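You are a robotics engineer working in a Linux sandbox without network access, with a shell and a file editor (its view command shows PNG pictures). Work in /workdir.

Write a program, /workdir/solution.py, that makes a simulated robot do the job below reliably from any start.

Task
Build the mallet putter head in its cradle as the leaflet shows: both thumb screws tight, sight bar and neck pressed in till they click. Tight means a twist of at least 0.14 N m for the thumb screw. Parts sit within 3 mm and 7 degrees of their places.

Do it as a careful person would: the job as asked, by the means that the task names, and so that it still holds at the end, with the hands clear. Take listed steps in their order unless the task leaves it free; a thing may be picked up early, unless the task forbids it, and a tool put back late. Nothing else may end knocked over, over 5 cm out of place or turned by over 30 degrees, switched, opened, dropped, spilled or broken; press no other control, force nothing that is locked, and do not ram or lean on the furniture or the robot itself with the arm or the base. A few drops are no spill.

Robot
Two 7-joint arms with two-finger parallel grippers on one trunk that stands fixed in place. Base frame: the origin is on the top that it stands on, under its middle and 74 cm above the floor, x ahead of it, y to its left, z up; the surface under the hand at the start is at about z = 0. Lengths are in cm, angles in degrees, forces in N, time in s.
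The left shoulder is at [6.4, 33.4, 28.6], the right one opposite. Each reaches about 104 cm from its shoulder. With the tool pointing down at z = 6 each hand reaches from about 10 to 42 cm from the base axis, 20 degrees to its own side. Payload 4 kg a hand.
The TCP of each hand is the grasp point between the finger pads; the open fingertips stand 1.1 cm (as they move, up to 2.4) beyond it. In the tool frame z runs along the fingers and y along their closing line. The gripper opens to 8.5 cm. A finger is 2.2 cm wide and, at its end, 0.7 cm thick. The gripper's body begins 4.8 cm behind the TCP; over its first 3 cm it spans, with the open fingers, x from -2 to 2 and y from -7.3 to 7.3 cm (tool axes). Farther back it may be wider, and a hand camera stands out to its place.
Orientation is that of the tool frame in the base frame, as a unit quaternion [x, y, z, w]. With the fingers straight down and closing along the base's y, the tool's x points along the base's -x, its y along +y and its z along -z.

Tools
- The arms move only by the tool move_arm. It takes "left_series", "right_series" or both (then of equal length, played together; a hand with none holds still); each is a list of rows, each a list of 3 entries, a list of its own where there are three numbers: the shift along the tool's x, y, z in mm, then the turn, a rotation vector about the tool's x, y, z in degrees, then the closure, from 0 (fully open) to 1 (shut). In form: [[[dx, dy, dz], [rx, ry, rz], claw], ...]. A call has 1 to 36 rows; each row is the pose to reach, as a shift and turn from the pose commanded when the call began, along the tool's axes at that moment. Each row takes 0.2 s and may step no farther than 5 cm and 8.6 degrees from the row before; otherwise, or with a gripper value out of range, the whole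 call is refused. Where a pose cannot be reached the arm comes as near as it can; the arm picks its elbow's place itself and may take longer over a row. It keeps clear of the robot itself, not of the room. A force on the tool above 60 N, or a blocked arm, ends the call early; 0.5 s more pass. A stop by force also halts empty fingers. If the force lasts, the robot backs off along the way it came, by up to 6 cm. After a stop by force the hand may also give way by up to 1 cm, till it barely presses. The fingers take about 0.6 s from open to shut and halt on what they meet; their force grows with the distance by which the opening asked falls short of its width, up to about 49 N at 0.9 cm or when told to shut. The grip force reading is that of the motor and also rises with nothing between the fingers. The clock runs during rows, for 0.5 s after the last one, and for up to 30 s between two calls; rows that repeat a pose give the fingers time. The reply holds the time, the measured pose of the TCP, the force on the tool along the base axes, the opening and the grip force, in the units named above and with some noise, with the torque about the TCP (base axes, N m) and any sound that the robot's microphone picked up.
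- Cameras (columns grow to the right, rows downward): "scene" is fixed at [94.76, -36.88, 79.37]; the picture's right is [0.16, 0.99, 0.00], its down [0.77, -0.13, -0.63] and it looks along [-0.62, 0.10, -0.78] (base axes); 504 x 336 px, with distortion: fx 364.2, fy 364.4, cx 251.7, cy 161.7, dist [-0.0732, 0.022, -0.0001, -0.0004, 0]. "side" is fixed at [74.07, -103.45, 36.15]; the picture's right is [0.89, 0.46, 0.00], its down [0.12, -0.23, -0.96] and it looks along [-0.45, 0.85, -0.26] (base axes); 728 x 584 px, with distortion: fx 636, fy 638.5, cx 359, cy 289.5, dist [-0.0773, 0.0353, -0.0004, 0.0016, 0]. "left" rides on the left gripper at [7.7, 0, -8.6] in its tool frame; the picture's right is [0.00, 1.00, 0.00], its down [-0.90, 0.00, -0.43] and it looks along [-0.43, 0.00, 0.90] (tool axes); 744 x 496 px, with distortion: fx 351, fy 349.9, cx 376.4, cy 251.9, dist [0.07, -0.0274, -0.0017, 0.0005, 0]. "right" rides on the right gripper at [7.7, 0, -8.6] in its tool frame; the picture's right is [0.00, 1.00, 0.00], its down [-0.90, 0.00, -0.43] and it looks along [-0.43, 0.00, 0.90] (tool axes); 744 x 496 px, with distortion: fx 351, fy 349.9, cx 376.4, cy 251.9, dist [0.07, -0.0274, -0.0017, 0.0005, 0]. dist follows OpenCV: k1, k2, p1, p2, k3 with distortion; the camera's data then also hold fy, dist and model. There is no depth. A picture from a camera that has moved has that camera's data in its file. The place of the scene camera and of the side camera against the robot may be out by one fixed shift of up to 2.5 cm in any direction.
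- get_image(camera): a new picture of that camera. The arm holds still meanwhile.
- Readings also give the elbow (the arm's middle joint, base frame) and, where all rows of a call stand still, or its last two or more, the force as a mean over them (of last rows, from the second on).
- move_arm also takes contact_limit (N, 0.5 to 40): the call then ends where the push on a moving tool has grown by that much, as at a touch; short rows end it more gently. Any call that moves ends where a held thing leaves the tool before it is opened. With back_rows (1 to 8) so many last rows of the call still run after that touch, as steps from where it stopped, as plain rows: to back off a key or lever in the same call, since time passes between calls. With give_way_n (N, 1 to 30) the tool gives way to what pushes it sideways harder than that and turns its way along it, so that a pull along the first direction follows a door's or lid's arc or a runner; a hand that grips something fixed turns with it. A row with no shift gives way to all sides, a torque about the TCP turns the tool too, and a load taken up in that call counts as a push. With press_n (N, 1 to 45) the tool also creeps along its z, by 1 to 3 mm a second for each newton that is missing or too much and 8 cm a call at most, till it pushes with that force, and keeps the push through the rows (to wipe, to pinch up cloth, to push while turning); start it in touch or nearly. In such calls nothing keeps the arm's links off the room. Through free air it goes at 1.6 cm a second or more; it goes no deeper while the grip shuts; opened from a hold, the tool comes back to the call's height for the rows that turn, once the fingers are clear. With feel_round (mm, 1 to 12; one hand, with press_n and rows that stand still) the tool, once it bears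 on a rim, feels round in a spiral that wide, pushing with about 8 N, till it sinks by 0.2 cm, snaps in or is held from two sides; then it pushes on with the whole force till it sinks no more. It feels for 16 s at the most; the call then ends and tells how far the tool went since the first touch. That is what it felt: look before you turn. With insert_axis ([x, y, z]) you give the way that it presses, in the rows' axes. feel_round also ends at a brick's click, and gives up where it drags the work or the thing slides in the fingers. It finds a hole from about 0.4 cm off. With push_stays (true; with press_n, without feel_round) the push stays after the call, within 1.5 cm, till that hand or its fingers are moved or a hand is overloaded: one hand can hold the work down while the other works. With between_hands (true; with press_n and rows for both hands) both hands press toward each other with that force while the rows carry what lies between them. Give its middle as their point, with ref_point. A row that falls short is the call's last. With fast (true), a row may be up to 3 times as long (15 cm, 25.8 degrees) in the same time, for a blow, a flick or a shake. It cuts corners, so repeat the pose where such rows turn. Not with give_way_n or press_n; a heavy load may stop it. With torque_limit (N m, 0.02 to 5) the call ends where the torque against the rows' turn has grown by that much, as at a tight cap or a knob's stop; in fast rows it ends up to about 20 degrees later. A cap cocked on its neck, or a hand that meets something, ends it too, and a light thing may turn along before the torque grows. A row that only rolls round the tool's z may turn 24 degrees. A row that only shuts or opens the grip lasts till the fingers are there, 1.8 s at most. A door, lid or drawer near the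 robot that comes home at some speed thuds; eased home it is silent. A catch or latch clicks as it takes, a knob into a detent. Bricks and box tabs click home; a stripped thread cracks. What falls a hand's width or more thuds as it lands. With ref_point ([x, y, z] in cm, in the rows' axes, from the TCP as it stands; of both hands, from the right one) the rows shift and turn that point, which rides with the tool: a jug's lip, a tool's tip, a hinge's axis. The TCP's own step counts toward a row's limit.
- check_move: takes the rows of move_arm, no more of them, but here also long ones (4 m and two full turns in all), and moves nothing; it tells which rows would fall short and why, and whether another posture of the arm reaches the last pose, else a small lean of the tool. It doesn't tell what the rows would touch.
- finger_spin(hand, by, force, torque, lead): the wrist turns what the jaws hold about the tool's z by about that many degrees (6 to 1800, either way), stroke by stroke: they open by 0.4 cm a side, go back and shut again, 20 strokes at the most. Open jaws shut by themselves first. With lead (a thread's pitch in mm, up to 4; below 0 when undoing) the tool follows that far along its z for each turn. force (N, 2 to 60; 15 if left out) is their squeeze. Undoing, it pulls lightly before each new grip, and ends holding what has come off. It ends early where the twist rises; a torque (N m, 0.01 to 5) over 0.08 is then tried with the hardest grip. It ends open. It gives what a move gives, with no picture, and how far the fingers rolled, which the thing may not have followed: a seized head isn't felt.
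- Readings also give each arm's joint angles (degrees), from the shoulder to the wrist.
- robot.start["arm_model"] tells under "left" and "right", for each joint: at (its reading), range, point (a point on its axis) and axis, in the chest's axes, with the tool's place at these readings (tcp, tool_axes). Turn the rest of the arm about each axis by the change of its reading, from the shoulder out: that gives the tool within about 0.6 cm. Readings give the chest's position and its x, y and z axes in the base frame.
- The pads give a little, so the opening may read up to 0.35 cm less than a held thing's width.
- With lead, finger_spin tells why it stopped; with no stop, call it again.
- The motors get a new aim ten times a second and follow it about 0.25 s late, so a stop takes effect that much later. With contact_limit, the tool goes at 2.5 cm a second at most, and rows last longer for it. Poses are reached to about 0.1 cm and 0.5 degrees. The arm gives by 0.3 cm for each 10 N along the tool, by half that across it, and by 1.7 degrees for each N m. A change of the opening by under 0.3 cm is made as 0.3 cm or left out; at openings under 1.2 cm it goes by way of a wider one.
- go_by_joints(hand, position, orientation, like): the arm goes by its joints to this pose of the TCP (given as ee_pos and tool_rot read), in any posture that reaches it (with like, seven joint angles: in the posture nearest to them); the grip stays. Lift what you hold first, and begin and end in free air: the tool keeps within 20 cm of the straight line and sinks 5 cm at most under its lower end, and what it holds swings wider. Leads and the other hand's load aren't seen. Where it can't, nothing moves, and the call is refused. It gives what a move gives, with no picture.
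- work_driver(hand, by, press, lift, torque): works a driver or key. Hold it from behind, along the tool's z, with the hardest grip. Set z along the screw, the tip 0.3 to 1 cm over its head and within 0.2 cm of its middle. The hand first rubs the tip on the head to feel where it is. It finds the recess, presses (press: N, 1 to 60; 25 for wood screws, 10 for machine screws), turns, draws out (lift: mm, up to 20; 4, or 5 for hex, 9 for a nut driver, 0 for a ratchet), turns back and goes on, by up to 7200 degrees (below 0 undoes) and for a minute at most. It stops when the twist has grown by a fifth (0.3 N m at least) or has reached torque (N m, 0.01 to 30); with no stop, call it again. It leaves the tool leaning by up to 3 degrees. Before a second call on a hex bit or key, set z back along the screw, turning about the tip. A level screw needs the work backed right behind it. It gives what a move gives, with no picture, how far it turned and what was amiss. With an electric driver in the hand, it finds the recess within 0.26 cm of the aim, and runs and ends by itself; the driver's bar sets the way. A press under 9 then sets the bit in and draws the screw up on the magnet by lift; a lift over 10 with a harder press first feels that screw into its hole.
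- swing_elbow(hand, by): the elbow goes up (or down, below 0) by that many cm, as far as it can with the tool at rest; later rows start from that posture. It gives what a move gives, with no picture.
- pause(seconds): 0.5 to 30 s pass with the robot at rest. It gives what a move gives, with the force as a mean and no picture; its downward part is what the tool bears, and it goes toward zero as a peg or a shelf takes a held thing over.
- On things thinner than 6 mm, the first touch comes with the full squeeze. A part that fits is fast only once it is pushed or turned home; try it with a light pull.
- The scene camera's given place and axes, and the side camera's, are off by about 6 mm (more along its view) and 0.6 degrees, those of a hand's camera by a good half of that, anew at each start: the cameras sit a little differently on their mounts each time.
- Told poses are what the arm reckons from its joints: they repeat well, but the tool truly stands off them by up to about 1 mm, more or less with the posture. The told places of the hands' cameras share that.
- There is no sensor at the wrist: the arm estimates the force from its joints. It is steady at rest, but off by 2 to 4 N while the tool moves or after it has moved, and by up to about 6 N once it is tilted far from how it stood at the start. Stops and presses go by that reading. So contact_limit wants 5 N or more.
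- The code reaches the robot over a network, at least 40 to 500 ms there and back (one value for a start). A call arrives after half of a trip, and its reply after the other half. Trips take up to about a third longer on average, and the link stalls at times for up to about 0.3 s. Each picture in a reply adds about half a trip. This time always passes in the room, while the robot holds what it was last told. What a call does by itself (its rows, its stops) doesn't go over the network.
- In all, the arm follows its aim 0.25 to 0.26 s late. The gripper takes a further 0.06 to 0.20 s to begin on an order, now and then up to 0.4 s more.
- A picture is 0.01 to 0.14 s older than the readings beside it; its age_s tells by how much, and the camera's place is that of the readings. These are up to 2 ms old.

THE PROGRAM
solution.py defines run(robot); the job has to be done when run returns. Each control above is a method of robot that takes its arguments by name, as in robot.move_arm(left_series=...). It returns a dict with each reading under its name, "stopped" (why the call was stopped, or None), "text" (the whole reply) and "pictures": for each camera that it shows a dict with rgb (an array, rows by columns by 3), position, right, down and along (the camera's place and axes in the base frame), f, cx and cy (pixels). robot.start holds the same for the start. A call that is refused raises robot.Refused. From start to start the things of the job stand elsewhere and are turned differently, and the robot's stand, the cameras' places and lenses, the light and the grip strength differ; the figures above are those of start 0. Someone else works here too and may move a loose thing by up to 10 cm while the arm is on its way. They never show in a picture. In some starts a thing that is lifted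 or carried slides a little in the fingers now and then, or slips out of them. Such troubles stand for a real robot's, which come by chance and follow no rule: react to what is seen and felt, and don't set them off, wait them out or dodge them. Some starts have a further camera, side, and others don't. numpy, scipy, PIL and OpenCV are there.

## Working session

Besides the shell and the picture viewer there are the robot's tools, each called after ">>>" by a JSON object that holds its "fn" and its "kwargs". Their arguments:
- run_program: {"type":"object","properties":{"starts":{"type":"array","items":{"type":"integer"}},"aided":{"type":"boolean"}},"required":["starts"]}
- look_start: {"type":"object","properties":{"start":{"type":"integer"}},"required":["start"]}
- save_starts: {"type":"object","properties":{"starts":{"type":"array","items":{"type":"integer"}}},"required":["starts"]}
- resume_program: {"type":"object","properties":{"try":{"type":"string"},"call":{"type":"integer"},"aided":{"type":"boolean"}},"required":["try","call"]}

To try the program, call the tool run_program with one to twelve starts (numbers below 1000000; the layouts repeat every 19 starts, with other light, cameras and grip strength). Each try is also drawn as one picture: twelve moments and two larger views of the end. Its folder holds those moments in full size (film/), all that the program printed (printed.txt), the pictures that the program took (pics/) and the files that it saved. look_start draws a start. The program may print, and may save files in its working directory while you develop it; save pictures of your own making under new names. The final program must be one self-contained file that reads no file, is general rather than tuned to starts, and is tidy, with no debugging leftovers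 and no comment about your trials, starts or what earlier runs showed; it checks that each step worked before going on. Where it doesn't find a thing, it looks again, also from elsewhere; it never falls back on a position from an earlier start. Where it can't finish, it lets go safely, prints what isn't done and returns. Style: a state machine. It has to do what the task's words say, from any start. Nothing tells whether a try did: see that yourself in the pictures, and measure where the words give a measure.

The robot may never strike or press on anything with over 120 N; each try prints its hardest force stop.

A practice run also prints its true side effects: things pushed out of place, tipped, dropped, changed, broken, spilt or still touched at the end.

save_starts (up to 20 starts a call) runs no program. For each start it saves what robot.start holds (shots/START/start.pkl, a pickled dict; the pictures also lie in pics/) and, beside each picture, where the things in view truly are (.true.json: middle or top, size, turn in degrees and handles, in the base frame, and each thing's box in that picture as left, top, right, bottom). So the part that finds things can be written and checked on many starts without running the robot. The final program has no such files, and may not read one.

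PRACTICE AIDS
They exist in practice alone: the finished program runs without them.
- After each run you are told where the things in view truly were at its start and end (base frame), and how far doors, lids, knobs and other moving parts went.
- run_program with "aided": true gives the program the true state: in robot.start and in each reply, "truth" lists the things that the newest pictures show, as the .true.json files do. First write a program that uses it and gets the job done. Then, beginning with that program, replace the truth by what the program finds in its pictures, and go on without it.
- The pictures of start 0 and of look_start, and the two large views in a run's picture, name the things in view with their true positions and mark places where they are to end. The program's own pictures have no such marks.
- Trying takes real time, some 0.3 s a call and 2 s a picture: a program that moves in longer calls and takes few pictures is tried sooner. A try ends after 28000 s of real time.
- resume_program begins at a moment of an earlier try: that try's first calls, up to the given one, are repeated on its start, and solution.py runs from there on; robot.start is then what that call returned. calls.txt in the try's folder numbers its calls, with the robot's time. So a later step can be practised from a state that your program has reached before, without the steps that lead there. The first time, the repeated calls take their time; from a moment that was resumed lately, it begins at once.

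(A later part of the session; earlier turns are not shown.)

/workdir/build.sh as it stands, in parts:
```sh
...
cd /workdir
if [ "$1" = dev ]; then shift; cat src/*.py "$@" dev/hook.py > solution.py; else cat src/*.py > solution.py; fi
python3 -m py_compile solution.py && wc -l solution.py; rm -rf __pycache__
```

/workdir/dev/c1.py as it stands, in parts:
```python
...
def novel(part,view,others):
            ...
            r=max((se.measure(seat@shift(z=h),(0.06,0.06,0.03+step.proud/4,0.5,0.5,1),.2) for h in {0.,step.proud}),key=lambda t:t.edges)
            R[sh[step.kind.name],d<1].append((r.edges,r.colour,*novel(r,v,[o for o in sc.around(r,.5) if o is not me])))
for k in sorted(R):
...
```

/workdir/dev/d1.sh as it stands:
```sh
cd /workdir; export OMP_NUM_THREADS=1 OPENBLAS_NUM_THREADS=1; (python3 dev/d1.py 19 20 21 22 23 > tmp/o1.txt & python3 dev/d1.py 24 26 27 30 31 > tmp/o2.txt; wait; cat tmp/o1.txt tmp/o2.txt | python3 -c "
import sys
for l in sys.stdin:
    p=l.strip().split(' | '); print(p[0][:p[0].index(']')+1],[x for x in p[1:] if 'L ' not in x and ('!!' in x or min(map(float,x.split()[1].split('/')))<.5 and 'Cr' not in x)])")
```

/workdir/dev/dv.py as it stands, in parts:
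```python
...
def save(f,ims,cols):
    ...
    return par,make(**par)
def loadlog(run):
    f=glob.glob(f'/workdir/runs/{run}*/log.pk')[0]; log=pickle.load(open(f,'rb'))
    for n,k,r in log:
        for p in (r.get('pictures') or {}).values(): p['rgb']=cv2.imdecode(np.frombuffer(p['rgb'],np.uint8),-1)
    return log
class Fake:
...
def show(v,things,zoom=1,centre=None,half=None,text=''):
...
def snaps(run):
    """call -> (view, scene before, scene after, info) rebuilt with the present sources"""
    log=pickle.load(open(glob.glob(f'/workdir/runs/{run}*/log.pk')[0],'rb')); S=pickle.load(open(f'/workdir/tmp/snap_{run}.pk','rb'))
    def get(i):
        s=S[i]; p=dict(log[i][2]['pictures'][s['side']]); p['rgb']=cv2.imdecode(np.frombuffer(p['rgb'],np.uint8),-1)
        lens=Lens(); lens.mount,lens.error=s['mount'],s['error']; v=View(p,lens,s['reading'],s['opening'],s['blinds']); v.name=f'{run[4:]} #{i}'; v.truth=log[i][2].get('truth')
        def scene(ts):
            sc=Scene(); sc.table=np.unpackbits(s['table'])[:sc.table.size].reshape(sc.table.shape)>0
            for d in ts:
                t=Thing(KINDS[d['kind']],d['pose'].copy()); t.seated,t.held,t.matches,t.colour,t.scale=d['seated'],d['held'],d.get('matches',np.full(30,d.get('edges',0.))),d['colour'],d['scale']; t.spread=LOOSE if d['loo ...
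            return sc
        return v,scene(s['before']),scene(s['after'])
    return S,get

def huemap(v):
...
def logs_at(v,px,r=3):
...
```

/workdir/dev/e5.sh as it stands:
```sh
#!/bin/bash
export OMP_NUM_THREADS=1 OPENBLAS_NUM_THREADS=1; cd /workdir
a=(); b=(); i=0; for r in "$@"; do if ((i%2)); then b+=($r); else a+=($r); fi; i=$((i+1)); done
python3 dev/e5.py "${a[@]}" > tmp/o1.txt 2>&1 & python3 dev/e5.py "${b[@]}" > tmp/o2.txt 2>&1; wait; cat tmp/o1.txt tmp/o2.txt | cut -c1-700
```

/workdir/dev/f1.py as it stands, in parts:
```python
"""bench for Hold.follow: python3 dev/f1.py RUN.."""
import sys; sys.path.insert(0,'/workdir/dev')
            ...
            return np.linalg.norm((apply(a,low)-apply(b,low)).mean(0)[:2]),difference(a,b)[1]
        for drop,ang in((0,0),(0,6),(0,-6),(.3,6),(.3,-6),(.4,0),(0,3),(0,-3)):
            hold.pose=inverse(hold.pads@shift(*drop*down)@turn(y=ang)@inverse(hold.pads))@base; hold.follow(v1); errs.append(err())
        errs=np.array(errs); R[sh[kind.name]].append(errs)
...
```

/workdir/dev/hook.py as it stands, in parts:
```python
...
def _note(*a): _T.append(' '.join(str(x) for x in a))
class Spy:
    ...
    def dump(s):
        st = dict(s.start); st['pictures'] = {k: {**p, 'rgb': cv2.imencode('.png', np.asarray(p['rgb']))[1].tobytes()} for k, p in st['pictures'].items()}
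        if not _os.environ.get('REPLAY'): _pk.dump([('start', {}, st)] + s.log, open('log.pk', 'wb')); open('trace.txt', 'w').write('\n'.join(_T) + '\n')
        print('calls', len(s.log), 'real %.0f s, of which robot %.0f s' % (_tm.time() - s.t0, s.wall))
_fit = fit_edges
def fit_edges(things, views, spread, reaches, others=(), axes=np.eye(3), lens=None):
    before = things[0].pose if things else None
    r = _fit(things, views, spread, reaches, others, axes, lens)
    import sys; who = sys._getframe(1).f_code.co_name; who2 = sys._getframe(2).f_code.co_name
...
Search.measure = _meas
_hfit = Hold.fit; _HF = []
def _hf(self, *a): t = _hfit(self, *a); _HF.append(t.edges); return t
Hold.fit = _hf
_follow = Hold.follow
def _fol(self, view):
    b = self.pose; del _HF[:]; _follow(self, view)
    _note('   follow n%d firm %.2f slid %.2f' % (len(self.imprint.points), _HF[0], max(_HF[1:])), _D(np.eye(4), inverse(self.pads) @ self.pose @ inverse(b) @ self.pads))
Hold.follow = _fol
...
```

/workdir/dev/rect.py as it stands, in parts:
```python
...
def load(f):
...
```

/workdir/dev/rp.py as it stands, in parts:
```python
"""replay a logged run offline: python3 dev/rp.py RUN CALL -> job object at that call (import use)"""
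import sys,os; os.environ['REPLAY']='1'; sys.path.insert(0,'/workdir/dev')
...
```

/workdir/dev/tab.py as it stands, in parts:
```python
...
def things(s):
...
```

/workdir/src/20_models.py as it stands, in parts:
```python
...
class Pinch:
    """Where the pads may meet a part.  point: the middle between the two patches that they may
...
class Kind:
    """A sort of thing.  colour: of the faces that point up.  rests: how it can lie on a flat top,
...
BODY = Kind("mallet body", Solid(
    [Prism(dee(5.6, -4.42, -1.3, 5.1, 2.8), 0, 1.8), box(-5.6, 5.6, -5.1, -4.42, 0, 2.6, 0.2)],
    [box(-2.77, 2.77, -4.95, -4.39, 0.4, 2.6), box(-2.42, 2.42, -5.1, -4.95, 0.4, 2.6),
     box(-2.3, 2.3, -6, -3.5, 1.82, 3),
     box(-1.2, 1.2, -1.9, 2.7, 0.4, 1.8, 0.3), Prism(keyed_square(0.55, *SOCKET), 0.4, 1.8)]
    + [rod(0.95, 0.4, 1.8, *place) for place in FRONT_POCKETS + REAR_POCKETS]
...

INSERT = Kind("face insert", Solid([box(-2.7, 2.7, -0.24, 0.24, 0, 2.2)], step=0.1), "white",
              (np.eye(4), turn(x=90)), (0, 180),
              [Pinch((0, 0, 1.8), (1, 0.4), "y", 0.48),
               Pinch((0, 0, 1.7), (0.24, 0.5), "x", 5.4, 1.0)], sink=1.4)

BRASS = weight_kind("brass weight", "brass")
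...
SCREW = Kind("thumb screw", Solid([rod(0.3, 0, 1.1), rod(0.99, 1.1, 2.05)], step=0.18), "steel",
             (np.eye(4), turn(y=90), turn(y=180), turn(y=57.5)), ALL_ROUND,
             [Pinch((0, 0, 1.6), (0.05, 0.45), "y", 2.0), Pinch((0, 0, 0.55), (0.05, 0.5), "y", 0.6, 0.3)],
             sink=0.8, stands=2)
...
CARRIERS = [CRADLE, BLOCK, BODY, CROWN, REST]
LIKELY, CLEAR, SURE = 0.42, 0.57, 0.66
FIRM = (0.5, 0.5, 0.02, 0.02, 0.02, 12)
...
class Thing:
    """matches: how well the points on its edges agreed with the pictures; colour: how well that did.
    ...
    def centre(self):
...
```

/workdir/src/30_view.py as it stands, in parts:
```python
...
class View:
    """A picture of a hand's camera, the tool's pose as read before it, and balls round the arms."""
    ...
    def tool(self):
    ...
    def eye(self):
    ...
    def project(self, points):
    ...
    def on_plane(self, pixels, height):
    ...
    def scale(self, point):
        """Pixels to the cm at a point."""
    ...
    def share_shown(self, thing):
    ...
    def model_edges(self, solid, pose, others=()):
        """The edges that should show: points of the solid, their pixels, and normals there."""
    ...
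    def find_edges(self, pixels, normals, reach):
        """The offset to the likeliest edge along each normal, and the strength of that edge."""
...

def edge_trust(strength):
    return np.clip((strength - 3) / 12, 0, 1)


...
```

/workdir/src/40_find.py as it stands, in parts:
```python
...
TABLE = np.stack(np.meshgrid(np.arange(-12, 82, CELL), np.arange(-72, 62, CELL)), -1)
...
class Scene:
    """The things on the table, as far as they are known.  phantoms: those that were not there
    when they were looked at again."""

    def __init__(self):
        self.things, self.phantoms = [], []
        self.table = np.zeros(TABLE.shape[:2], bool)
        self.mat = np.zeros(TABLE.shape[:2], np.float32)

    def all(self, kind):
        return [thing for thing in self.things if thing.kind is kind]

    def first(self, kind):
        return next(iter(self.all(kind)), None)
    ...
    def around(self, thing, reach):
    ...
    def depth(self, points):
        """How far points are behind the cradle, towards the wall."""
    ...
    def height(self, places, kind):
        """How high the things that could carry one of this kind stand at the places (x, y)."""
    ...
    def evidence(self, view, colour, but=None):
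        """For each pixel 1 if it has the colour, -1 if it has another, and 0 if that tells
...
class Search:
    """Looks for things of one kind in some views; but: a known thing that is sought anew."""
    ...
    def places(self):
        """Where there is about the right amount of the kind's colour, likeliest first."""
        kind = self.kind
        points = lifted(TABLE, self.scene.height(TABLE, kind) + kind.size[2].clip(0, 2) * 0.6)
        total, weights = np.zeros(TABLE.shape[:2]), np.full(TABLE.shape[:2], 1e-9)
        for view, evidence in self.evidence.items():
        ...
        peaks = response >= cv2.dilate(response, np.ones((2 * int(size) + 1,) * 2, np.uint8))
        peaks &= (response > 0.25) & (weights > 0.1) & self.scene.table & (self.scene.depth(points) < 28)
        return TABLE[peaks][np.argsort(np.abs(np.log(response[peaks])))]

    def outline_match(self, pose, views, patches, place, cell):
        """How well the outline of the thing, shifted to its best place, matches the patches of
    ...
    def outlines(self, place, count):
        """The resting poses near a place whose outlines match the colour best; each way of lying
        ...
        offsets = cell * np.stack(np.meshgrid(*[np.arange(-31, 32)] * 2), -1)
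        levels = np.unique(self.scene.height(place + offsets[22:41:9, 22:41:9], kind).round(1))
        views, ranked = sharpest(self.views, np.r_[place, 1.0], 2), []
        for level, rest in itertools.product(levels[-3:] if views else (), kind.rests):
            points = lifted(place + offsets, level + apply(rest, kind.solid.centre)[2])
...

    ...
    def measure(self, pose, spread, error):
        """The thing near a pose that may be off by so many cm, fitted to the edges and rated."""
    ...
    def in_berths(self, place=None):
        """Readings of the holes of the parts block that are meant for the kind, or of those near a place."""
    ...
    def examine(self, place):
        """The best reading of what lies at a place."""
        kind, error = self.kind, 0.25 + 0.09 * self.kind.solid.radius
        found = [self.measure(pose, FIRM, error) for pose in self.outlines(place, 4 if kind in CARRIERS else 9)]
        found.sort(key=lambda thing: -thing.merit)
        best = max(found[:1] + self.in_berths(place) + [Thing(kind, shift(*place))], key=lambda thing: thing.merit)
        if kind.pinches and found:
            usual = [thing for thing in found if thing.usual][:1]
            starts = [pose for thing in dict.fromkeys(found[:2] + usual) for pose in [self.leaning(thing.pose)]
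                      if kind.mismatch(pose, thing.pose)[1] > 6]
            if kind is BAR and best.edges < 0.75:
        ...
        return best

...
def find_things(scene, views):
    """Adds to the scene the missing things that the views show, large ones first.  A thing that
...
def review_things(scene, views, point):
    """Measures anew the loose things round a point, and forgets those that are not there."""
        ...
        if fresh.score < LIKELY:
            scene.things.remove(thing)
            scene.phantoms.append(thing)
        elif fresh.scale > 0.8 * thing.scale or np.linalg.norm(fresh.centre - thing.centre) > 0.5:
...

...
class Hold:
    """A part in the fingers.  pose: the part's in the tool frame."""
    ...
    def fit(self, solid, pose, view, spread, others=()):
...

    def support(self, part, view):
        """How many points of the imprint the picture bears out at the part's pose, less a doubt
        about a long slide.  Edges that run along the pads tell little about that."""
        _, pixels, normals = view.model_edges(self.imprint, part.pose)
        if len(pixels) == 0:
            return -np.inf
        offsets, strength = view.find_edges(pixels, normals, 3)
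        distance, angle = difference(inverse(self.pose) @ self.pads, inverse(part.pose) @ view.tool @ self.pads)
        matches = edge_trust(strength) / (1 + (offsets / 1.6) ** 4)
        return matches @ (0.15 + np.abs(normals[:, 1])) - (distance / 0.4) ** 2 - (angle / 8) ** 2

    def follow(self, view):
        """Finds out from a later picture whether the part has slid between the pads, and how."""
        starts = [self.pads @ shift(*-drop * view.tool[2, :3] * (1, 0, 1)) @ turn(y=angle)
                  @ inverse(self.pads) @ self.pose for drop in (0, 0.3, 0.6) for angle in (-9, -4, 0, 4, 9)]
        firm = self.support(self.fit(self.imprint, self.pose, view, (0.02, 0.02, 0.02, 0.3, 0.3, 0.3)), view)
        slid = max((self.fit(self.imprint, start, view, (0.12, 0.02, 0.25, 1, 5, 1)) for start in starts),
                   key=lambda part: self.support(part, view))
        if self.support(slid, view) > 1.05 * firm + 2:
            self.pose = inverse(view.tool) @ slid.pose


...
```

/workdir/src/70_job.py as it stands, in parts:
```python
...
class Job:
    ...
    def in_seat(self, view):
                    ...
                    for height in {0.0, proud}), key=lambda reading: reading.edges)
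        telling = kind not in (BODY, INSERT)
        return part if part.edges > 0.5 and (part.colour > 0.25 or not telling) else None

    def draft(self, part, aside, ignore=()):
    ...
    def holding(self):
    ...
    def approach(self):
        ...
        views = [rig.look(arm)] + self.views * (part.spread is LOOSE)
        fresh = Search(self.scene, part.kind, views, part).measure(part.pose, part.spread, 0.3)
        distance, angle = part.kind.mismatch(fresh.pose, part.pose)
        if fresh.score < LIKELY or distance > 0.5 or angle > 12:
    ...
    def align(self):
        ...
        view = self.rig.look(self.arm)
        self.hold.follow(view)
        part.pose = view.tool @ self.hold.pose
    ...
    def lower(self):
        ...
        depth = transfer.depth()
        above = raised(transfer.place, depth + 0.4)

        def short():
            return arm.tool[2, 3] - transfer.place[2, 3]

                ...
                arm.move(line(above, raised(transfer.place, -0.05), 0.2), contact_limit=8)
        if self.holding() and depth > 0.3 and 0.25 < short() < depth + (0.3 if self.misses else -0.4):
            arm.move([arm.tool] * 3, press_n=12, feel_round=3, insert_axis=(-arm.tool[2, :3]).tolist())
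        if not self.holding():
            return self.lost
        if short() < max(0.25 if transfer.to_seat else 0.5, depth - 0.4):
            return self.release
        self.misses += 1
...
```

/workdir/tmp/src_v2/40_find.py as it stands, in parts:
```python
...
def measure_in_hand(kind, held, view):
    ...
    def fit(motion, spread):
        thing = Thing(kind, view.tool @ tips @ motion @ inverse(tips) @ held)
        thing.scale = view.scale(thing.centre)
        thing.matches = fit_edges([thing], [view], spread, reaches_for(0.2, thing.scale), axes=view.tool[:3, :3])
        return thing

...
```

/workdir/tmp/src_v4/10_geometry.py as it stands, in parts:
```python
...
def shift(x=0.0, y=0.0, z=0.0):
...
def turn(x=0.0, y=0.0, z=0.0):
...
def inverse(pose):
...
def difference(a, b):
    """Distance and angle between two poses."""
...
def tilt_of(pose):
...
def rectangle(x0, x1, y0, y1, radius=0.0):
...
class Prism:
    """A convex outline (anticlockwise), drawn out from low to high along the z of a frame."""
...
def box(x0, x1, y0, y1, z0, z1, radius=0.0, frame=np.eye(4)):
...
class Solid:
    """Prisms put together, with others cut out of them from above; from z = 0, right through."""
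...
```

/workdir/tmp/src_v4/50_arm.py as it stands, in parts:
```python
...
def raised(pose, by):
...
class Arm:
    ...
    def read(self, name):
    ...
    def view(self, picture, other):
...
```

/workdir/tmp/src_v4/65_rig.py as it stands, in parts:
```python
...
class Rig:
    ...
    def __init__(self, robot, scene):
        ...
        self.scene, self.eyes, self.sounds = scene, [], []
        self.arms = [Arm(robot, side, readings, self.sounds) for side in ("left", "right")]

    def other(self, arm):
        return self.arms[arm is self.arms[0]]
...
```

```bash
cd /workdir && export OMP_NUM_THREADS=1 OPENBLAS_NUM_THREADS=1 && python3 - <<'E'
def edit(p,*pairs):
    s=open(p).read()
    for a,b in pairs:
        assert s.count(a)==1,(p,a,s.count(a)); s=s.replace(a,b)
    open(p,'w').write(s)
edit('src/30_view.py',('''

def edge_trust(strength):''','''
    def match_edges(self, pixels, normals, slack=1.0):
        """From 0 to 1, how clearly the picture has an edge within slack of each pixel."""
        offsets, strength = self.find_edges(pixels, normals, 2 * slack)
        return edge_trust(strength) / (1 + (offsets / slack) ** 4)

    def bears_out(self, thing, others):
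        """How well the picture shows the edges of a thing, above all those that the others lack."""
        _, pixels, normals = self.model_edges(thing.solid, thing.pose, others)
        known = np.vstack([self.model_edges(other.solid, other.pose)[1] for other in others])
        weights = 0.1 + (np.linalg.norm(pixels[:, None] - known, axis=-1).min(1, initial=9) > 3)
        return self.match_edges(pixels, normals) @ weights / (weights.sum() + 0.1)


def edge_trust(strength):'''))
edit('src/40_find.py',
('''        _, pixels, normals = view.model_edges(self.imprint, part.pose)
        if len(pixels) == 0:
            return -np.inf
        offsets, strength = view.find_edges(pixels, normals, 3)
        distance, angle = difference(inverse(self.pose) @ self.pads, inverse(part.pose) @ view.tool @ self.pads)
        matches = edge_trust(strength) / (1 + (offsets / 1.6) ** 4)
        return matches @ (0.15 + np.abs(normals[:, 1])) - (distance / 0.4) ** 2 - (angle / 8) ** 2
''','''        _, pixels, normals = view.model_edges(self.imprint, part.pose)
        distance, angle = difference(inverse(self.pose) @ self.pads, inverse(part.pose) @ view.tool @ self.pads)
        return (view.match_edges(pixels, normals, 1.6) @ (0.15 + np.abs(normals[:, 1]))
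                - doubt * ((distance / 0.4) ** 2 + (angle / 8) ** 2))
'''),
('def support(self, part, view):','def support(self, part, view, doubt):'),
('''    def follow(self, view):
        """Finds out from a later picture whether the part has slid between the pads, and how."""
        starts = [self.pads @ shift(*-drop * view.tool[2, :3] * (1, 0, 1)) @ turn(y=angle)
                  @ inverse(self.pads) @ self.pose for drop in (0, 0.3, 0.6) for angle in (-9, -4, 0, 4, 9)]
        firm = self.support(self.fit(self.imprint, self.pose, view, (0.02, 0.02, 0.02, 0.3, 0.3, 0.3)), view)
        slid = max((self.fit(self.imprint, start, view, (0.12, 0.02, 0.25, 1, 5, 1)) for start in starts),
                   key=lambda part: self.support(part, view))
        if self.support(slid, view) > 1.05 * firm + 2:
            self.pose = inverse(view.tool) @ slid.pose
''','''    def follow(self, view, knocked):
        """Finds out from a later picture whether the part has slid between the pads, and how.
        That takes less proof when the part has knocked against something."""
        doubt, widest = (0.25, 20) if knocked else (1.0, 10)
        starts = [self.pads @ shift(*-drop * view.tool[2, :3] * (1, 0, 1)) @ turn(y=angle) @ inverse(self.pads)
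                  @ self.pose for drop in (0, 0.3, -0.3 if knocked else 0.6) for angle in range(-widest, widest + 1, 5)]
        firm = self.fit(self.imprint, self.pose, view, (0.02, 0.02, 0.02, 0.3, 0.3, 0.3))
        slid = max((self.fit(self.imprint, start, view, (0.12, 0.02, 0.25, 1, 5, 1)) for start in starts),
                   key=lambda part: self.support(part, view, doubt))
        held = self.support(firm, view, 0.0)
        if self.support(slid, view, doubt) > held + doubt * (2 + 0.05 * held):
            self.pose = inverse(view.tool) @ slid.pose
'''),
# berths first, footing
('''        kind, error = self.kind, 0.25 + 0.09 * self.kind.solid.radius
        found = [self.measure(pose, FIRM, error) for pose in self.outlines(place, 4 if kind in CARRIERS else 9)]
        found.sort(key=lambda thing: -thing.merit)
        best = max(found[:1] + self.in_berths(place) + [Thing(kind, shift(*place))], key=lambda thing: thing.merit)
''','''        kind, error = self.kind, 0.25 + 0.09 * self.kind.solid.radius
        best = max(self.in_berths(place) + [Thing(kind, shift(*place))], key=lambda thing: thing.merit)
        if best.score > SURE:
            return best
        found = [self.measure(pose, FIRM, error) for pose in self.outlines(place, 4 if kind in CARRIERS else 9)]
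        found.sort(key=lambda thing: -thing.merit)
        best = max(found[:1] + [best], key=lambda thing: thing.merit)
'''),
('''        levels = np.unique(self.scene.height(place + offsets[22:41:9, 22:41:9], kind).round(1))
''','''        ground = self.scene.height(place + offsets[23:40:4, 23:40:4], kind).round(1)
        levels = np.unique(np.quantile(ground, (0.1, 0.6, 1), method="nearest"))
'''),
('levels[-3:] if views else ()','levels if views else ()'),
('''            scene.things.remove(thing)
            scene.phantoms.append(thing)''','''            thing.scale = view.scale(thing.centre)
            scene.things.remove(thing)
            scene.phantoms.append(thing)'''),
('''& self.scene.table & (self.scene.depth(points) < 28)
''','''& self.scene.table & (self.scene.depth(points) < 28)
        for base in self.scene.bases:
            peaks &= np.linalg.norm(TABLE - base[:2], axis=-1) > 6.5
'''),
('''    when they were looked at again."""

    def __init__(self):
        self.things, self.phantoms = [], []''','''    when they were looked at again.  bases: where the arms stand on it."""

    def __init__(self):
        self.things, self.phantoms, self.bases = [], [], []'''))
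edit('src/65_rig.py',('''for side in ("left", "right")]
''','''for side in ("left", "right")]
        scene.bases = [arm.chain.base for arm in self.arms]
'''))
edit('src/70_job.py',
('''        telling = kind not in (BODY, INSERT)
        return part if part.edges > 0.5 and (part.colour > 0.25 or not telling) else None
''','''        others = [thing for thing in self.scene.around(part, 0.5) if thing is not self.part]
        return part if view.bears_out(part, others) > 0.65 or min(part.edges, part.colour) > 0.5 else None
'''),
('self.hold.follow(view)','self.hold.follow(view, self.misses > 0)'),
('''        if self.holding() and depth > 0.3 and 0.25 < short() < depth + (0.3 if self.misses else -0.4):
''','''        if self.holding() and self.misses and depth > 0.3 and slack < short() < depth + 0.3:
'''),
('''        if short() < max(0.25 if transfer.to_seat else 0.5, depth - 0.4):
''','''        if short() < slack:
'''),
('''        above = raised(transfer.place, depth + 0.4)

        def short():''','''        above = raised(transfer.place, depth + 0.4)
        slack = np.clip(depth - 0.4, 0.25, 0.45) if transfer.to_seat else 0.5

        def short():'''),
('''        fresh = Search(self.scene, part.kind, views, part).measure(part.pose, part.spread, 0.3)
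''','''        if views[0].share_shown(part) < 0.6:
            return self.pick
        fresh = Search(self.scene, part.kind, views, part).measure(part.pose, part.spread, 0.3)
'''))
edit('dev/f1.py',('hold.follow(v1)',"hold.follow(v1,bool(os.environ.get('K')))"),('((0,0),(0,6),(0,-6),(.3,6),(.3,-6),(.4,0),(0,3),(0,-3))',"(((0,0),(0,12),(0,-12),(-.2,18),(-.2,-18),(-.3,0),(0,3),(0,-3)) if os.environ.get('K') else ((0,0),(0,6),(0,-6),(.3,6),(.3,-6),(.4,0),(0,3),(0,-3)))"))
edit('dev/hook.py',('''_hfit = Hold.fit; _HF = []
def _hf(self, *a): t = _hfit(self, *a); _HF.append(t.edges); return t
Hold.fit = _hf
''','''_hsup = Hold.support; _HF = []
def _hs(self, *a): t = _hsup(self, *a); _HF.append(t); return t
Hold.support = _hs
_bears = View.bears_out
def _bo(self, *a): r = _bears(self, *a); _note('   bears %.2f' % r); return r
View.bears_out = _bo
'''),('def _fol(self, view):','def _fol(self, view, k):'),('_follow(self, view)\n','_follow(self, view, k)\n'),
("firm %.2f slid %.2f' % (len(self.imprint.points), _HF[0], max(_HF[1:]))","firm %.1f slid %.1f' % (len(self.imprint.points), _HF[-2], _HF[-1])"),
("""        if not _os.environ.get('REPLAY'): _pk.dump([('start', {}, st)] + s.log, open('log.pk', 'wb')); open('trace.txt', 'w').write('\\n'.join(_T) + '\\n')
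""","""        if not _os.environ.get('REPLAY'):
            blob = _pk.dumps([('start', {}, st)] + s.log); open('trace.txt', 'w').write('\\n'.join(_T) + '\\n')
            for k in range(0, len(blob), 25000000): open('log.pk' + ('.%02d' % (k // 25000000)), 'wb').write(blob[k:k + 25000000])
"""))
for p in ('dev/dv.py','dev/rp.py'):
    s=open(p).read()
    s=s.replace("f=glob.glob(f'/workdir/runs/{run}*/log.pk')[0]; log=pickle.load(open(f,'rb'))","log=rawlog(run)").replace("log=pickle.load(open(glob.glob(f'/workdir/runs/{run}*/log.pk')[0],'rb'))","log=rawlog(run)")
    s=s.replace("def loadlog(run):","def rawlog(run): return pickle.loads(b''.join(open(f,'rb').read() for f in sorted(glob.glob(glob.glob(f'/workdir/runs/{run}*/')[0]+'log.pk*'))))\ndef loadlog(run):")
    open(p,'w').write(s)
s=open('dev/slide.py').read().replace("log=pickle.load(open(glob.glob(f'/workdir/runs/{run}*/log.pk')[0],'rb'))","log=pickle.loads(b''.join(open(f,'rb').read() for f in sorted(glob.glob(glob.glob(f'/workdir/runs/{run}*/')[0]+'log.pk*'))))"); open('dev/slide.py','w').write(s)
s=open('dev/c1.py').read().replace("*novel(r,v,[o for o in sc.around(r,.5) if o is not me])","v.bears_out(r,[o for o in sc.around(r,.5) if o is not me])"); open('dev/c1.py','w').write(s)
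E
(K=1 python3 dev/f1.py 011_start27 012_start22 012_start24 012_start26 > tmp/o3.txt 2>&1; python3 dev/f1.py 011_start27 012_start22 012_start24 012_start26 >> tmp/o3.txt 2>&1) & python3 dev/c1.py 009_start23 010_start23 010_start30 011_start27 012_start22 012_start24 012_start26 | sed 's/np.//; s/ p10 \[[^]]*\]//'; wait; cat tmp/o3.txt
```

```text
('B', False_) 4 min [0.1  0.   0.01] med [0.11 0.01 0.02] max [0.13 0.01 0.02]
('B', True_) 9 min [0.77 0.13 0.81] med [0.83 0.3  0.83] max [0.88 0.59 0.88]
('C', False_) 34 min [ 0.12 -0.02  0.05] med [ 0.28 -0.    0.08] max [0.38 0.   0.11]
('C', True_) 3 min [0.69 0.89 0.77] med [0.71 0.89 0.84] max [0.77 0.89 0.89]
('I', False_) 7 min [0.29 0.02 0.04] med [0.34 0.11 0.09] max [0.63 0.21 0.51]
('I', True_) 49 min [0.75 0.07 0.74] med [0.9  0.3  0.97] max [0.96 0.52 0.99]
('N', False_) 18 min [0.08 0.06 0.01] med [0.19 0.13 0.04] max [0.28 0.17 0.11]
('N', True_) 6 min [0.58 0.65 0.55] med [0.63 0.81 0.63] max [0.76 0.88 0.78]
('S', False_) 11 min [0.   0.01 0.  ] med [0.07 0.02 0.01] max [0.15 0.03 0.08]
('S', True_) 15 min [0.77 0.26 0.64] med [0.85 0.83 0.81] max [0.94 0.89 0.93]
('Sb', False_) 13 min [0.3  0.01 0.08] med [0.41 0.07 0.14] max [0.6  0.25 0.45]
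('Sb', True_) 6 min [0.91 0.35 0.97] med [0.97 0.43 0.98] max [0.99 0.47 0.99]
('Wb', False_) 36 min [ 0.3  -0.    0.08] med [ 0.38 -0.    0.12] max [ 0.52 -0.    0.34]
('Wb', True_) 14 min [0.45 0.37 0.44] med [0.72 0.87 0.63] max [0.76 0.9  0.84]
('Wr', False_) 54 min [ 0.31 -0.    0.08] med [ 0.43 -0.    0.2 ] max [ 0.56 -0.    0.33]
('Wr', True_) 14 min [0.63 0.75 0.36] med [0.72 0.9  0.57] max [0.81 0.93 0.78]
start27 173 Wb n34 0.00/0 0.17/12 0.01/3 0.18/13 0.03/3 0.17/6 0.03/3 0.07/1
start27 254 Wb n32 0.00/0 0.12/12 0.12/10 0.18/15 0.25/14 0.04/1 0.03/3 0.03/3
start24 81 I n79 0.12/1 0.07/0 0.08/0 0.11/1 0.17/3 0.12/1 0.08/0 0.07/0
start24 516 N n127 0.06/2 0.09/2 0.09/2 0.08/2 0.02/0 0.02/0 0.09/2 0.09/2
start26 79 Wb n59 0.05/0 0.01/1 0.05/0 0.05/0 0.05/0 0.05/0 0.05/0 0.05/0
start26 167 I n67 0.17/3 0.16/3 0.16/3 0.17/3 0.14/2 0.19/3 0.16/3 0.16/3
B 4 none: max 0.00/0.0  big: med 0.00/0.1 p90 0.01/0.1  small: med 0.00/0.1
I 4 none: max 0.17/3.3  big: med 0.06/0.8 p90 0.17/2.9  small: med 0.05/0.6
Wb 12 none: max 0.05/0.3  big: med 0.03/0.4 p90 0.12/6.2  small: med 0.03/0.5
Wr 5 none: max 0.00/0.0  big: med 0.03/0.2 p90 0.05/0.7  small: med 0.03/0.4
C 3 none: max 0.00/0.0  big: med 0.00/0.1 p90 0.01/0.2  small: med 0.00/0.1
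S 5 none: max 0.00/0.0  big: med 0.04/0.5 p90 0.07/0.9  small: med 0.05/0.3
Sb 2 none: max 0.00/0.0  big: med 0.01/0.4 p90 0.02/0.6  small: med 0.01/0.5
N 4 none: max 0.06/2.0  big: med 0.03/0.4 p90 0.08/1.8  small: med 0.07/0.5
start24 81 I n79 0.00/0 0.19/3 0.09/1 0.08/1 0.18/6 0.12/1 0.08/0 0.07/0
start24 516 N n127 0.00/0 0.02/0 0.09/2 0.04/2 0.08/2 0.13/2 0.09/2 0.09/2
start26 167 I n67 0.00/0 0.26/5 0.17/3 0.16/4 0.15/3 0.15/4 0.16/3 0.16/3
B 4 none: max 0.00/0.0  big: med 0.00/0.1 p90 0.01/0.1  small: med 0.00/0.1
I 4 none: max 0.00/0.0  big: med 0.06/0.8 p90 0.18/4.1  small: med 0.08/0.6
Wb 12 none: max 0.01/0.3  big: med 0.02/0.5 p90 0.06/6.0  small: med 0.03/0.5
Wr 5 none: max 0.00/0.0  big: med 0.03/0.3 p90 0.05/0.7  small: med 0.03/0.4
C 3 none: max 0.00/0.0  big: med 0.00/0.1 p90 0.01/0.2  small: med 0.00/0.1
S 5 none: max 0.00/0.0  big: med 0.03/0.4 p90 0.05/0.7  small: med 0.05/0.3
Sb 2 none: max 0.00/0.0  big: med 0.01/0.5 p90 0.01/0.6  small: med 0.04/1.8
N 4 none: max 0.00/0.0  big: med 0.02/0.3 p90 0.08/1.9  small: med 0.07/0.5
```

```bash
cd /workdir && export OMP_NUM_THREADS=1 OPENBLAS_NUM_THREADS=1 && python3 - <<'E'
p='src/20_models.py'; s=open(p).read()
a='''INSERT = Kind("face insert", Solid([box(-2.7, 2.7, -0.24, 0.24, 0, 2.2)], step=0.1), "white",
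              (np.eye(4), turn(x=90)), (0, 180),
              [Pinch((0, 0, 1.8), (1, 0.4), "y", 0.48),
               Pinch((0, 0, 1.7), (0.24, 0.5), "x", 5.4, 1.0)], sink=1.4)
'''
b='''INSERT = Kind("face insert", Solid(
    [Prism([(2.7, 2.2), (-2.7, 2.2), *rectangle(-2.7, 2.7, 0, 2.2, 0.12)[8:]], -0.24, 0.24, turn(x=90))],
    step=0.1), "white", (np.eye(4), turn(x=90)), (0, 180),
    [Pinch((0, 0, 1.8), (1, 0.4), "y", 0.48), Pinch((0, 0, 1.7), (0.24, 0.5), "x", 5.4, 1.0)], sink=1.4)
'''
assert a in s; open(p,'w').write(s.replace(a,b))
E
for k in 1 ""; do K=$k ONLY=INSERT V=1 python3 dev/f1.py 011_start27 012_start22 012_start24 012_start26; done; python3 dev/f2.py INSERT 011_start27 012_start22 012_start24 012_start26 | grep lean
```

```text
start27 73 I n74 0.00/0 0.04/1 0.04/1 0.04/0 0.05/1 0.02/0 0.04/1 0.04/1
start22 99 I n72 0.00/0 0.04/1 0.10/1 0.08/1 0.08/1 0.02/1 0.10/1 0.04/1
start24 81 I n72 0.00/0 0.03/0 0.03/0 0.04/0 0.04/0 0.03/0 0.03/0 0.03/0
start26 167 I n63 0.00/0 0.11/0 0.06/0 0.06/0 0.05/0 0.10/0 0.06/0 0.11/0
I 4 none: max 0.00/0.0  big: med 0.04/0.5 p90 0.10/0.7  small: med 0.04/0.5
start27 73 I n74 0.00/0 0.04/0 0.04/0 0.06/1 0.06/1 0.05/0 0.04/1 0.04/1
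start22 99 I n72 0.00/0 0.02/1 0.04/1 0.10/1 0.10/1 0.08/1 0.06/1 0.10/3
start24 81 I n72 0.00/0 0.03/0 0.03/0 0.03/0 0.03/0 0.02/0 0.03/0 0.03/0
start26 167 I n63 0.00/0 0.10/0 0.10/0 0.10/0 0.11/0 0.08/0 0.06/0 0.11/0
I 4 none: max 0.00/0.0  big: med 0.05/0.4 p90 0.10/0.7  small: med 0.05/0.5
011_start27 73 lean 0 [-2.7  0.1] +1.6(2) [-2.7  2.2] -0.0(21) [2.7 2.2] +0.1(46)
011_start27 78 lean 0 [-2.7  0.1] -0.5(39) [-2.7  2.2] +0.2(15) [2.7 2.2] +0.1(44)
012_start22 99 lean 0 [-2.7  0.1] +0.5(0) [-2.7  2.2] -0.0(16) [2.7 2.2] +0.1(34)
012_start22 104 lean 0 [-2.7  0.1] -0.0(60) [-2.7  2.2] +0.5(9) [2.7 2.2] +2.5(72)
012_start24 81 lean 0 [-2.7  0.1] +1.0(2) [-2.7  2.2] +0.1(19) [2.7 2.2] +2.2(22)
012_start24 86 lean 0 [-2.7  0.1] +0.4(67) [-2.7  2.2] +0.7(7) [2.7 2.2] +2.1(12)
012_start26 167 lean 30 [-2.7  2.2] -1.8(6) [-2.6  0. ] +3.0(1) [2.7 2.2] -0.0(54)
012_start26 172 lean 30 [-2.7  2.2] -0.9(25) [-2.6  0. ] +0.9(30) [2.7 2.2] -0.0(55)
```

```bash
cd /workdir && export OMP_NUM_THREADS=1 OPENBLAS_NUM_THREADS=1 && time ./dev/e5.sh 009_start23 010_start23 010_start30 011_start27 012_start22 012_start24 012_start26 && time bash dev/d1.sh
```

```text
009_start23 
010_start30 #82 Wb d0.4 t0/0 0.72/0.69 | #94 Wb d0.5 t0/0 0.64/0.62 | #98 Wb d0.5 t0/0 0.62/0.65
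012_start22 #407 Sb d0.1 t19/28 0.92/0.87
012_start26 #214 FALSE I 0.68/0.64 s8 | #233 FALSE I 0.77/0.40 s14 | #249 FALSE I 0.44/0.51 s13 | #261 FALSE I 0.73/0.67 s13 | #265 FALSE I 0.87/0.63 s13 | #269 I d24.4 t0/27 0.91/0.56
bad 10 of 108 B e0.82 c0.95 s0.88/0.87 I e0.88 c0.91 s0.84/0.77 Wb e0.68 c0.88 s0.75/0.60 S e0.91 c0.82 s0.86/0.57 Sb e0.87 c0.89 s0.88/0.87 Wr e0.71 c0.89 s0.80/0.69 C e0.73 c0.89 s0.81/0.77 N e0.67 c0.90 s0.76/0.71
010_start23 #103 Wb d6.7 t179/0 0.62/0.50 | #107 Wb d6.7 t179/0 0.66/0.45 | #111 Wb d6.8 t179/0 0.66/0.48 | #115 Wb d6.8 t179/0 0.67/0.47 | #119 Wb d6.8 t179/0 0.64/0.46 | #123 Wb d6.7 t179/0 0.65/0.45 | #127 Wb d6.7 t179/0 0.66/0.43 | #131 Wb d6.7 t179/0 0.66/0.51 | #135 Wb d6.7 t179/0 0.66/0.43 | #139 Wb d6.7 t179/0 0.64/0.50 | #143 Wb d6.7 t179/0 0.65/0.44 | #147 Wb d6.7 t179/0 0.65/0.49 | #151 Wb d6.7 t179/0 0.65/0.41 | #155 Wb d6.8 t179/0 0.67/0.51
011_start27 #14 FALSE I 0.40/0.51 s12 | #14 FALSE S 0.45/0.46 s12 | #30 FALSE S 0.39/0.53 s17 | #343 FALSE Wb 0.44/0.58 s13 | #428 Wb d0.4 t97/90 0.70/0.92
012_start24 #69 LOST S | #99 S d0.3 t8/180 0.72/0.70
bad 21 of 143 B e0.86 c0.94 s0.90/0.88 I e0.88 c0.89 s0.89/0.78 Wb e0.67 c0.89 s0.76/0.66 S e0.87 c0.75 s0.80/0.56 N e0.67 c0.83 s0.75/0.54 Wr e0.73 c0.90 s0.80/0.66 Sb e0.89 c0.87 s0.89/0.83 C e0.82 c0.94 s0.88/0.86
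19 cal 1s find 4s MISSING [] []
20 cal 1s find 4s MISSING [] ['N 0.85/0.43 d0.1 t90/90']
21 cal 1s find 4s MISSING [] []
22 cal 1s find 5s MISSING [] []
23 cal 1s find 4s MISSING [] []
24 cal 1s find 5s MISSING [] []
26 cal 1s find 4s MISSING ['sight bar'] []
27 cal 1s find 4s MISSING [] ['!!Wb 0.60/0.53 d0.4 t0/90']
30 cal 1s find 4s MISSING [] ['!!Wb 0.42/0.52 d0.4 t98/0']
31 cal 1s find 4s MISSING [] ['Wb 0.49/0.66 d0.2 t89/90']
real	0m41.774s
user	1m11.454s
sys	0m0.686s

real	0m26.117s
user	0m49.740s
sys	0m1.531s
```

```bash
cd /workdir && export OMP_NUM_THREADS=1 OPENBLAS_NUM_THREADS=1 && python3 dev/x3.py 010_start30:94:BRASS 012_start24:99:SCREW 012_start24:69:SCREW 012_start22:407:BAR | cut -c1-420; cp tmp/x.png tmp/x1.png; python3 - <<'E'
import sys; sys.path.insert(0,'/workdir/dev')
from dv import *
S,get=snaps('010_start23'); v,sc,_=get(107); t=[t for t in sc.all(BRASS) if not t.seated]; print([(x.centre.round(1),round(tilt_of(x.pose))) for x in t],[(u['centre'],u['tilt']) for u in v.truth if u['name']=='brass weight'])
S,get=snaps('011_start27'); v2,sc2,_=get(343); before=list(sc2.things); point=v2.on_plane([v2.middle+(0,-20)],1)[0]; review_things(sc2,[v2],point); find_things(sc2,[v2]); n=[x for x in sc2.things if x not in before]
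ims=[show(v,[x],3,x.centre,42) for x in t]+[show(v2,[x],3,x.centre,42) for x in n]
a=cv2.imread('tmp/x1.png')[...,::-1]; save('tmp/x2.png',ims,6); b=cv2.imread('tmp/x2.png')[...,::-1]; save('tmp/x.png',[a,b],1)
E
```

```text
010_start30:94:BRASS [41.5, -27.4, 1.9] 0 t0 z1.08 d0.9 0.54/0.63 n79 m1.13 | t179 z1.07 d0.8 0.80/0.68 n60 m1.20 | t0 z1.48 d0.5 0.63/0.61 n93 m1.26 | *t0 z1.68 d0.2 0.64/0.63 n93 m1.27 | t179 z1.47 d0.5 0.72/0.68 n60 m1.16 | t179 z1.67 d0.3 0.64/0.70 n60 m1.11 | t89 z0.90 d1.0 0.30/0.65 n92 m0.89 | t89 z1.30 d0.7 0.44/0.71 n76 m1.03 | t89 z1.50 d0.5 0.46/0.71 n77 m1.05
012_start24:99:SCREW [39.7, -22.3, 1.0] 180 t57 z0.80 d0.4 0.50/0.68 n70 m1.04 | t0 z1.02 d0.2 0.76/0.68 n48 m1.13 | t57 z0.80 d0.5 0.46/0.73 n70 m1.02 | t57 z0.80 d0.6 0.50/0.67 n72 m1.04 | *t179 z1.03 d0.1 0.81/0.51 n66 m1.16 | t57 z0.80 d0.4 0.49/0.62 n72 m1.01 | t89 z0.99 d0.3 0.31/0.46 n87 m0.80 | t8 z0.98 d0.3 0.72/0.70 n60 m1.20
012_start24:69:SCREW [39.7, -22.3, 1.0] 180 t57 z0.80 d0.5 0.35/0.17 n69 m0.54 | t57 z0.80 d0.8 0.21/0.30 n74 m0.48 | t0 z1.02 d0.1 0.45/0.03 n59 m0.32 | t90 z0.99 d0.2 0.21/0.18 n88 m0.42 | *t179 z1.03 d0.1 0.78/0.00 n89 m0.68 | t57 z0.80 d0.5 0.32/0.20 n70 m0.54 | t90 z0.99 d0.2 0.22/0.21 n88 m0.46 | t57 z0.80 d0.7 0.20/0.21 n73 m0.37 | t90 z0.99 d0.2 0.18/0.20 n86 m0.36 | t58 z0.73 d0.5 0.37/0.16 n71 m0.56 | t7 z0
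012_start22:407:BAR [27.0, -18.7, 1.4] 28 t0 z1.90 d0.7 0.62/0.78 n245 m1.65 | t179 z1.90 d0.6 0.35/0.85 n126 m1.14 | t0 z0.50 d0.9 0.44/0.70 n225 m1.44 | t179 z0.50 d1.0 0.51/0.77 n104 m1.22 | t89 z1.45 d1.5 0.20/0.58 n126 m0.79 | t90 z2.85 d1.9 0.18/0.55 n125 m0.74 | t89 z1.45 d1.3 0.28/0.64 n216 m1.16 | t90 z2.85 d1.9 0.17/0.56 n218 m0.91 | t0 z1.90 d1.0 0.13/0.56 n260 m0.89 | t20 z1.38 d0.0 0.96/0.86 n217 m1.83 |
[(array([ 29.4, -25.4,   2.7]), 180)] [([31.6, -19.1, 2.3], 0), ([31.9, -19.3, 4.5], 0)]
```

View /workdir/tmp/x.png

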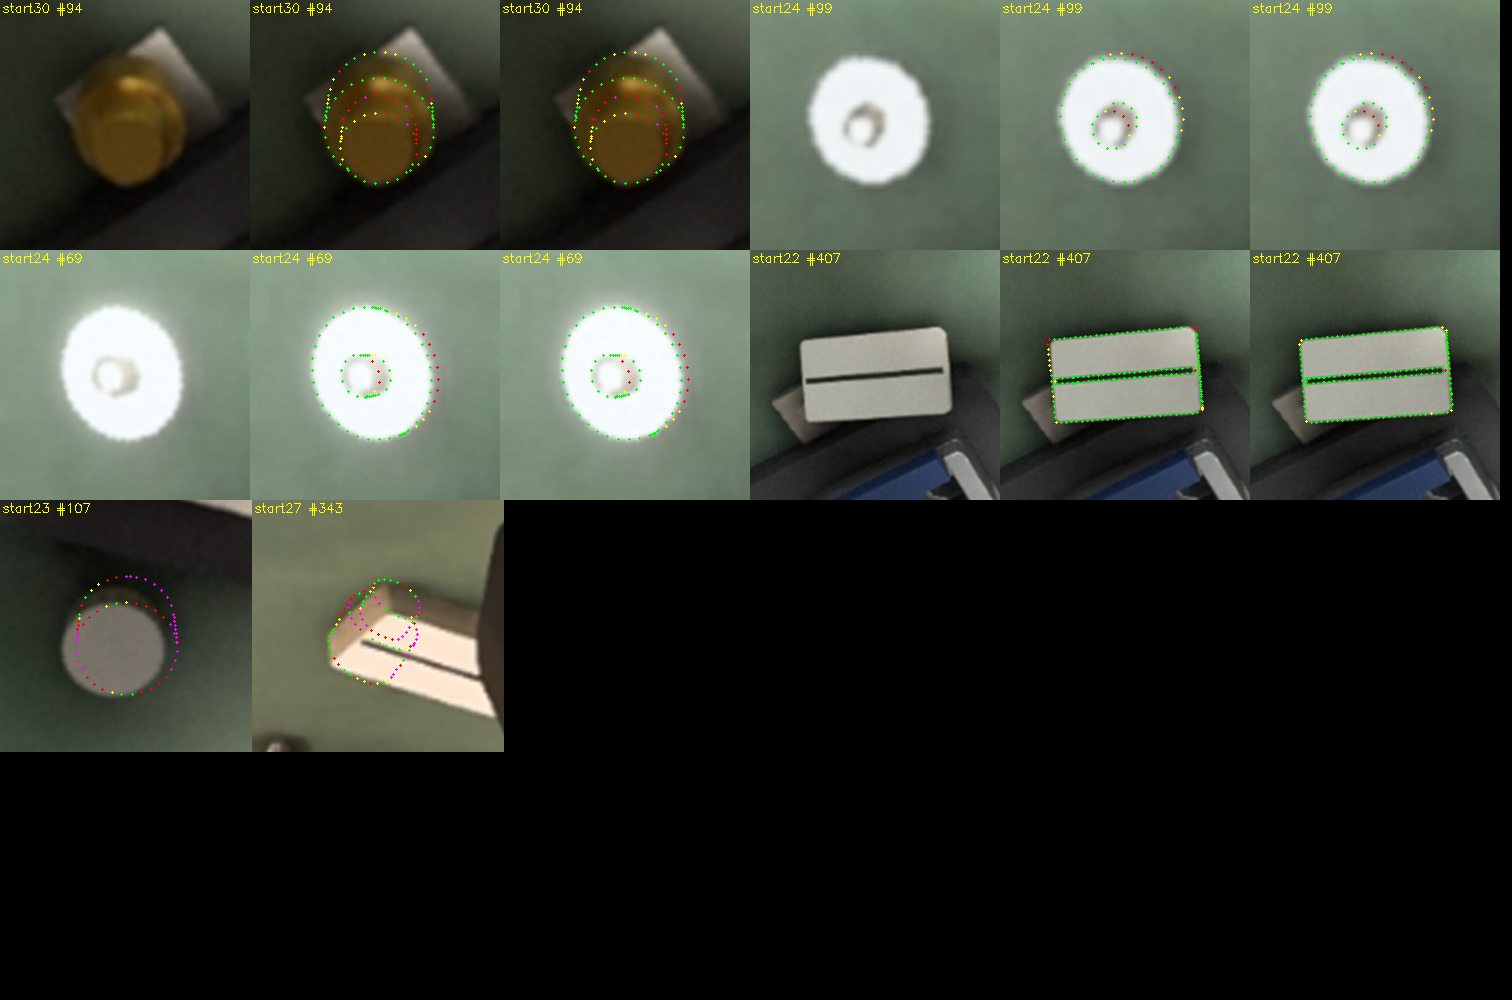

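```bash
cd /workdir && export OMP_NUM_THREADS=1 OPENBLAS_NUM_THREADS=1 && python3 - <<'E'
import sys; sys.path.insert(0,'/workdir/dev')
from dv import *
S,get=snaps('012_start24'); ims=[]
for c in (69,99):
    v,sc,_=get(c); t=min(sc.all(SCREW),key=lambda t:np.linalg.norm(t.centre-(39.7,-22.3,1)))
    ev=sc.evidence(v,'steel',t); px=v.project(t.centre); print(px,logs_at(v,px+(10,0)),logs_at(v,px+(30,0)),v.share_shown(t))
    e=np.dstack([(ev<0)*160,(ev>0)*255,(ev==0)*200]).astype(np.uint8)
    ims+=[v.rgb,huemap(v),e]
save('tmp/x.png',[cv2.resize(i,None,fx=.66,fy=.66,interpolation=cv2.INTER_AREA) for i in ims],3)
E
```

```text
[307.42   92.898] (array([0.15, 0.2 , 0.64], dtype=float32), array([-0.17, -0.19,  4.91], dtype=float32), 225259) (array([0.04, 0.05, 0.09], dtype=float32), array([-0.17, -0.19,  4.91], dtype=float32), 225259) 1.0
[ 343.584 -288.11 ] (array([ 0.35, -0.1 , -0.04], dtype=float32), array([-0.17, -0.19,  4.86], dtype=float32), 222723) (array([ 0.36, -0.09, -0.14], dtype=float32), array([-0.17, -0.19,  4.86], dtype=float32), 222723) 0.0
```

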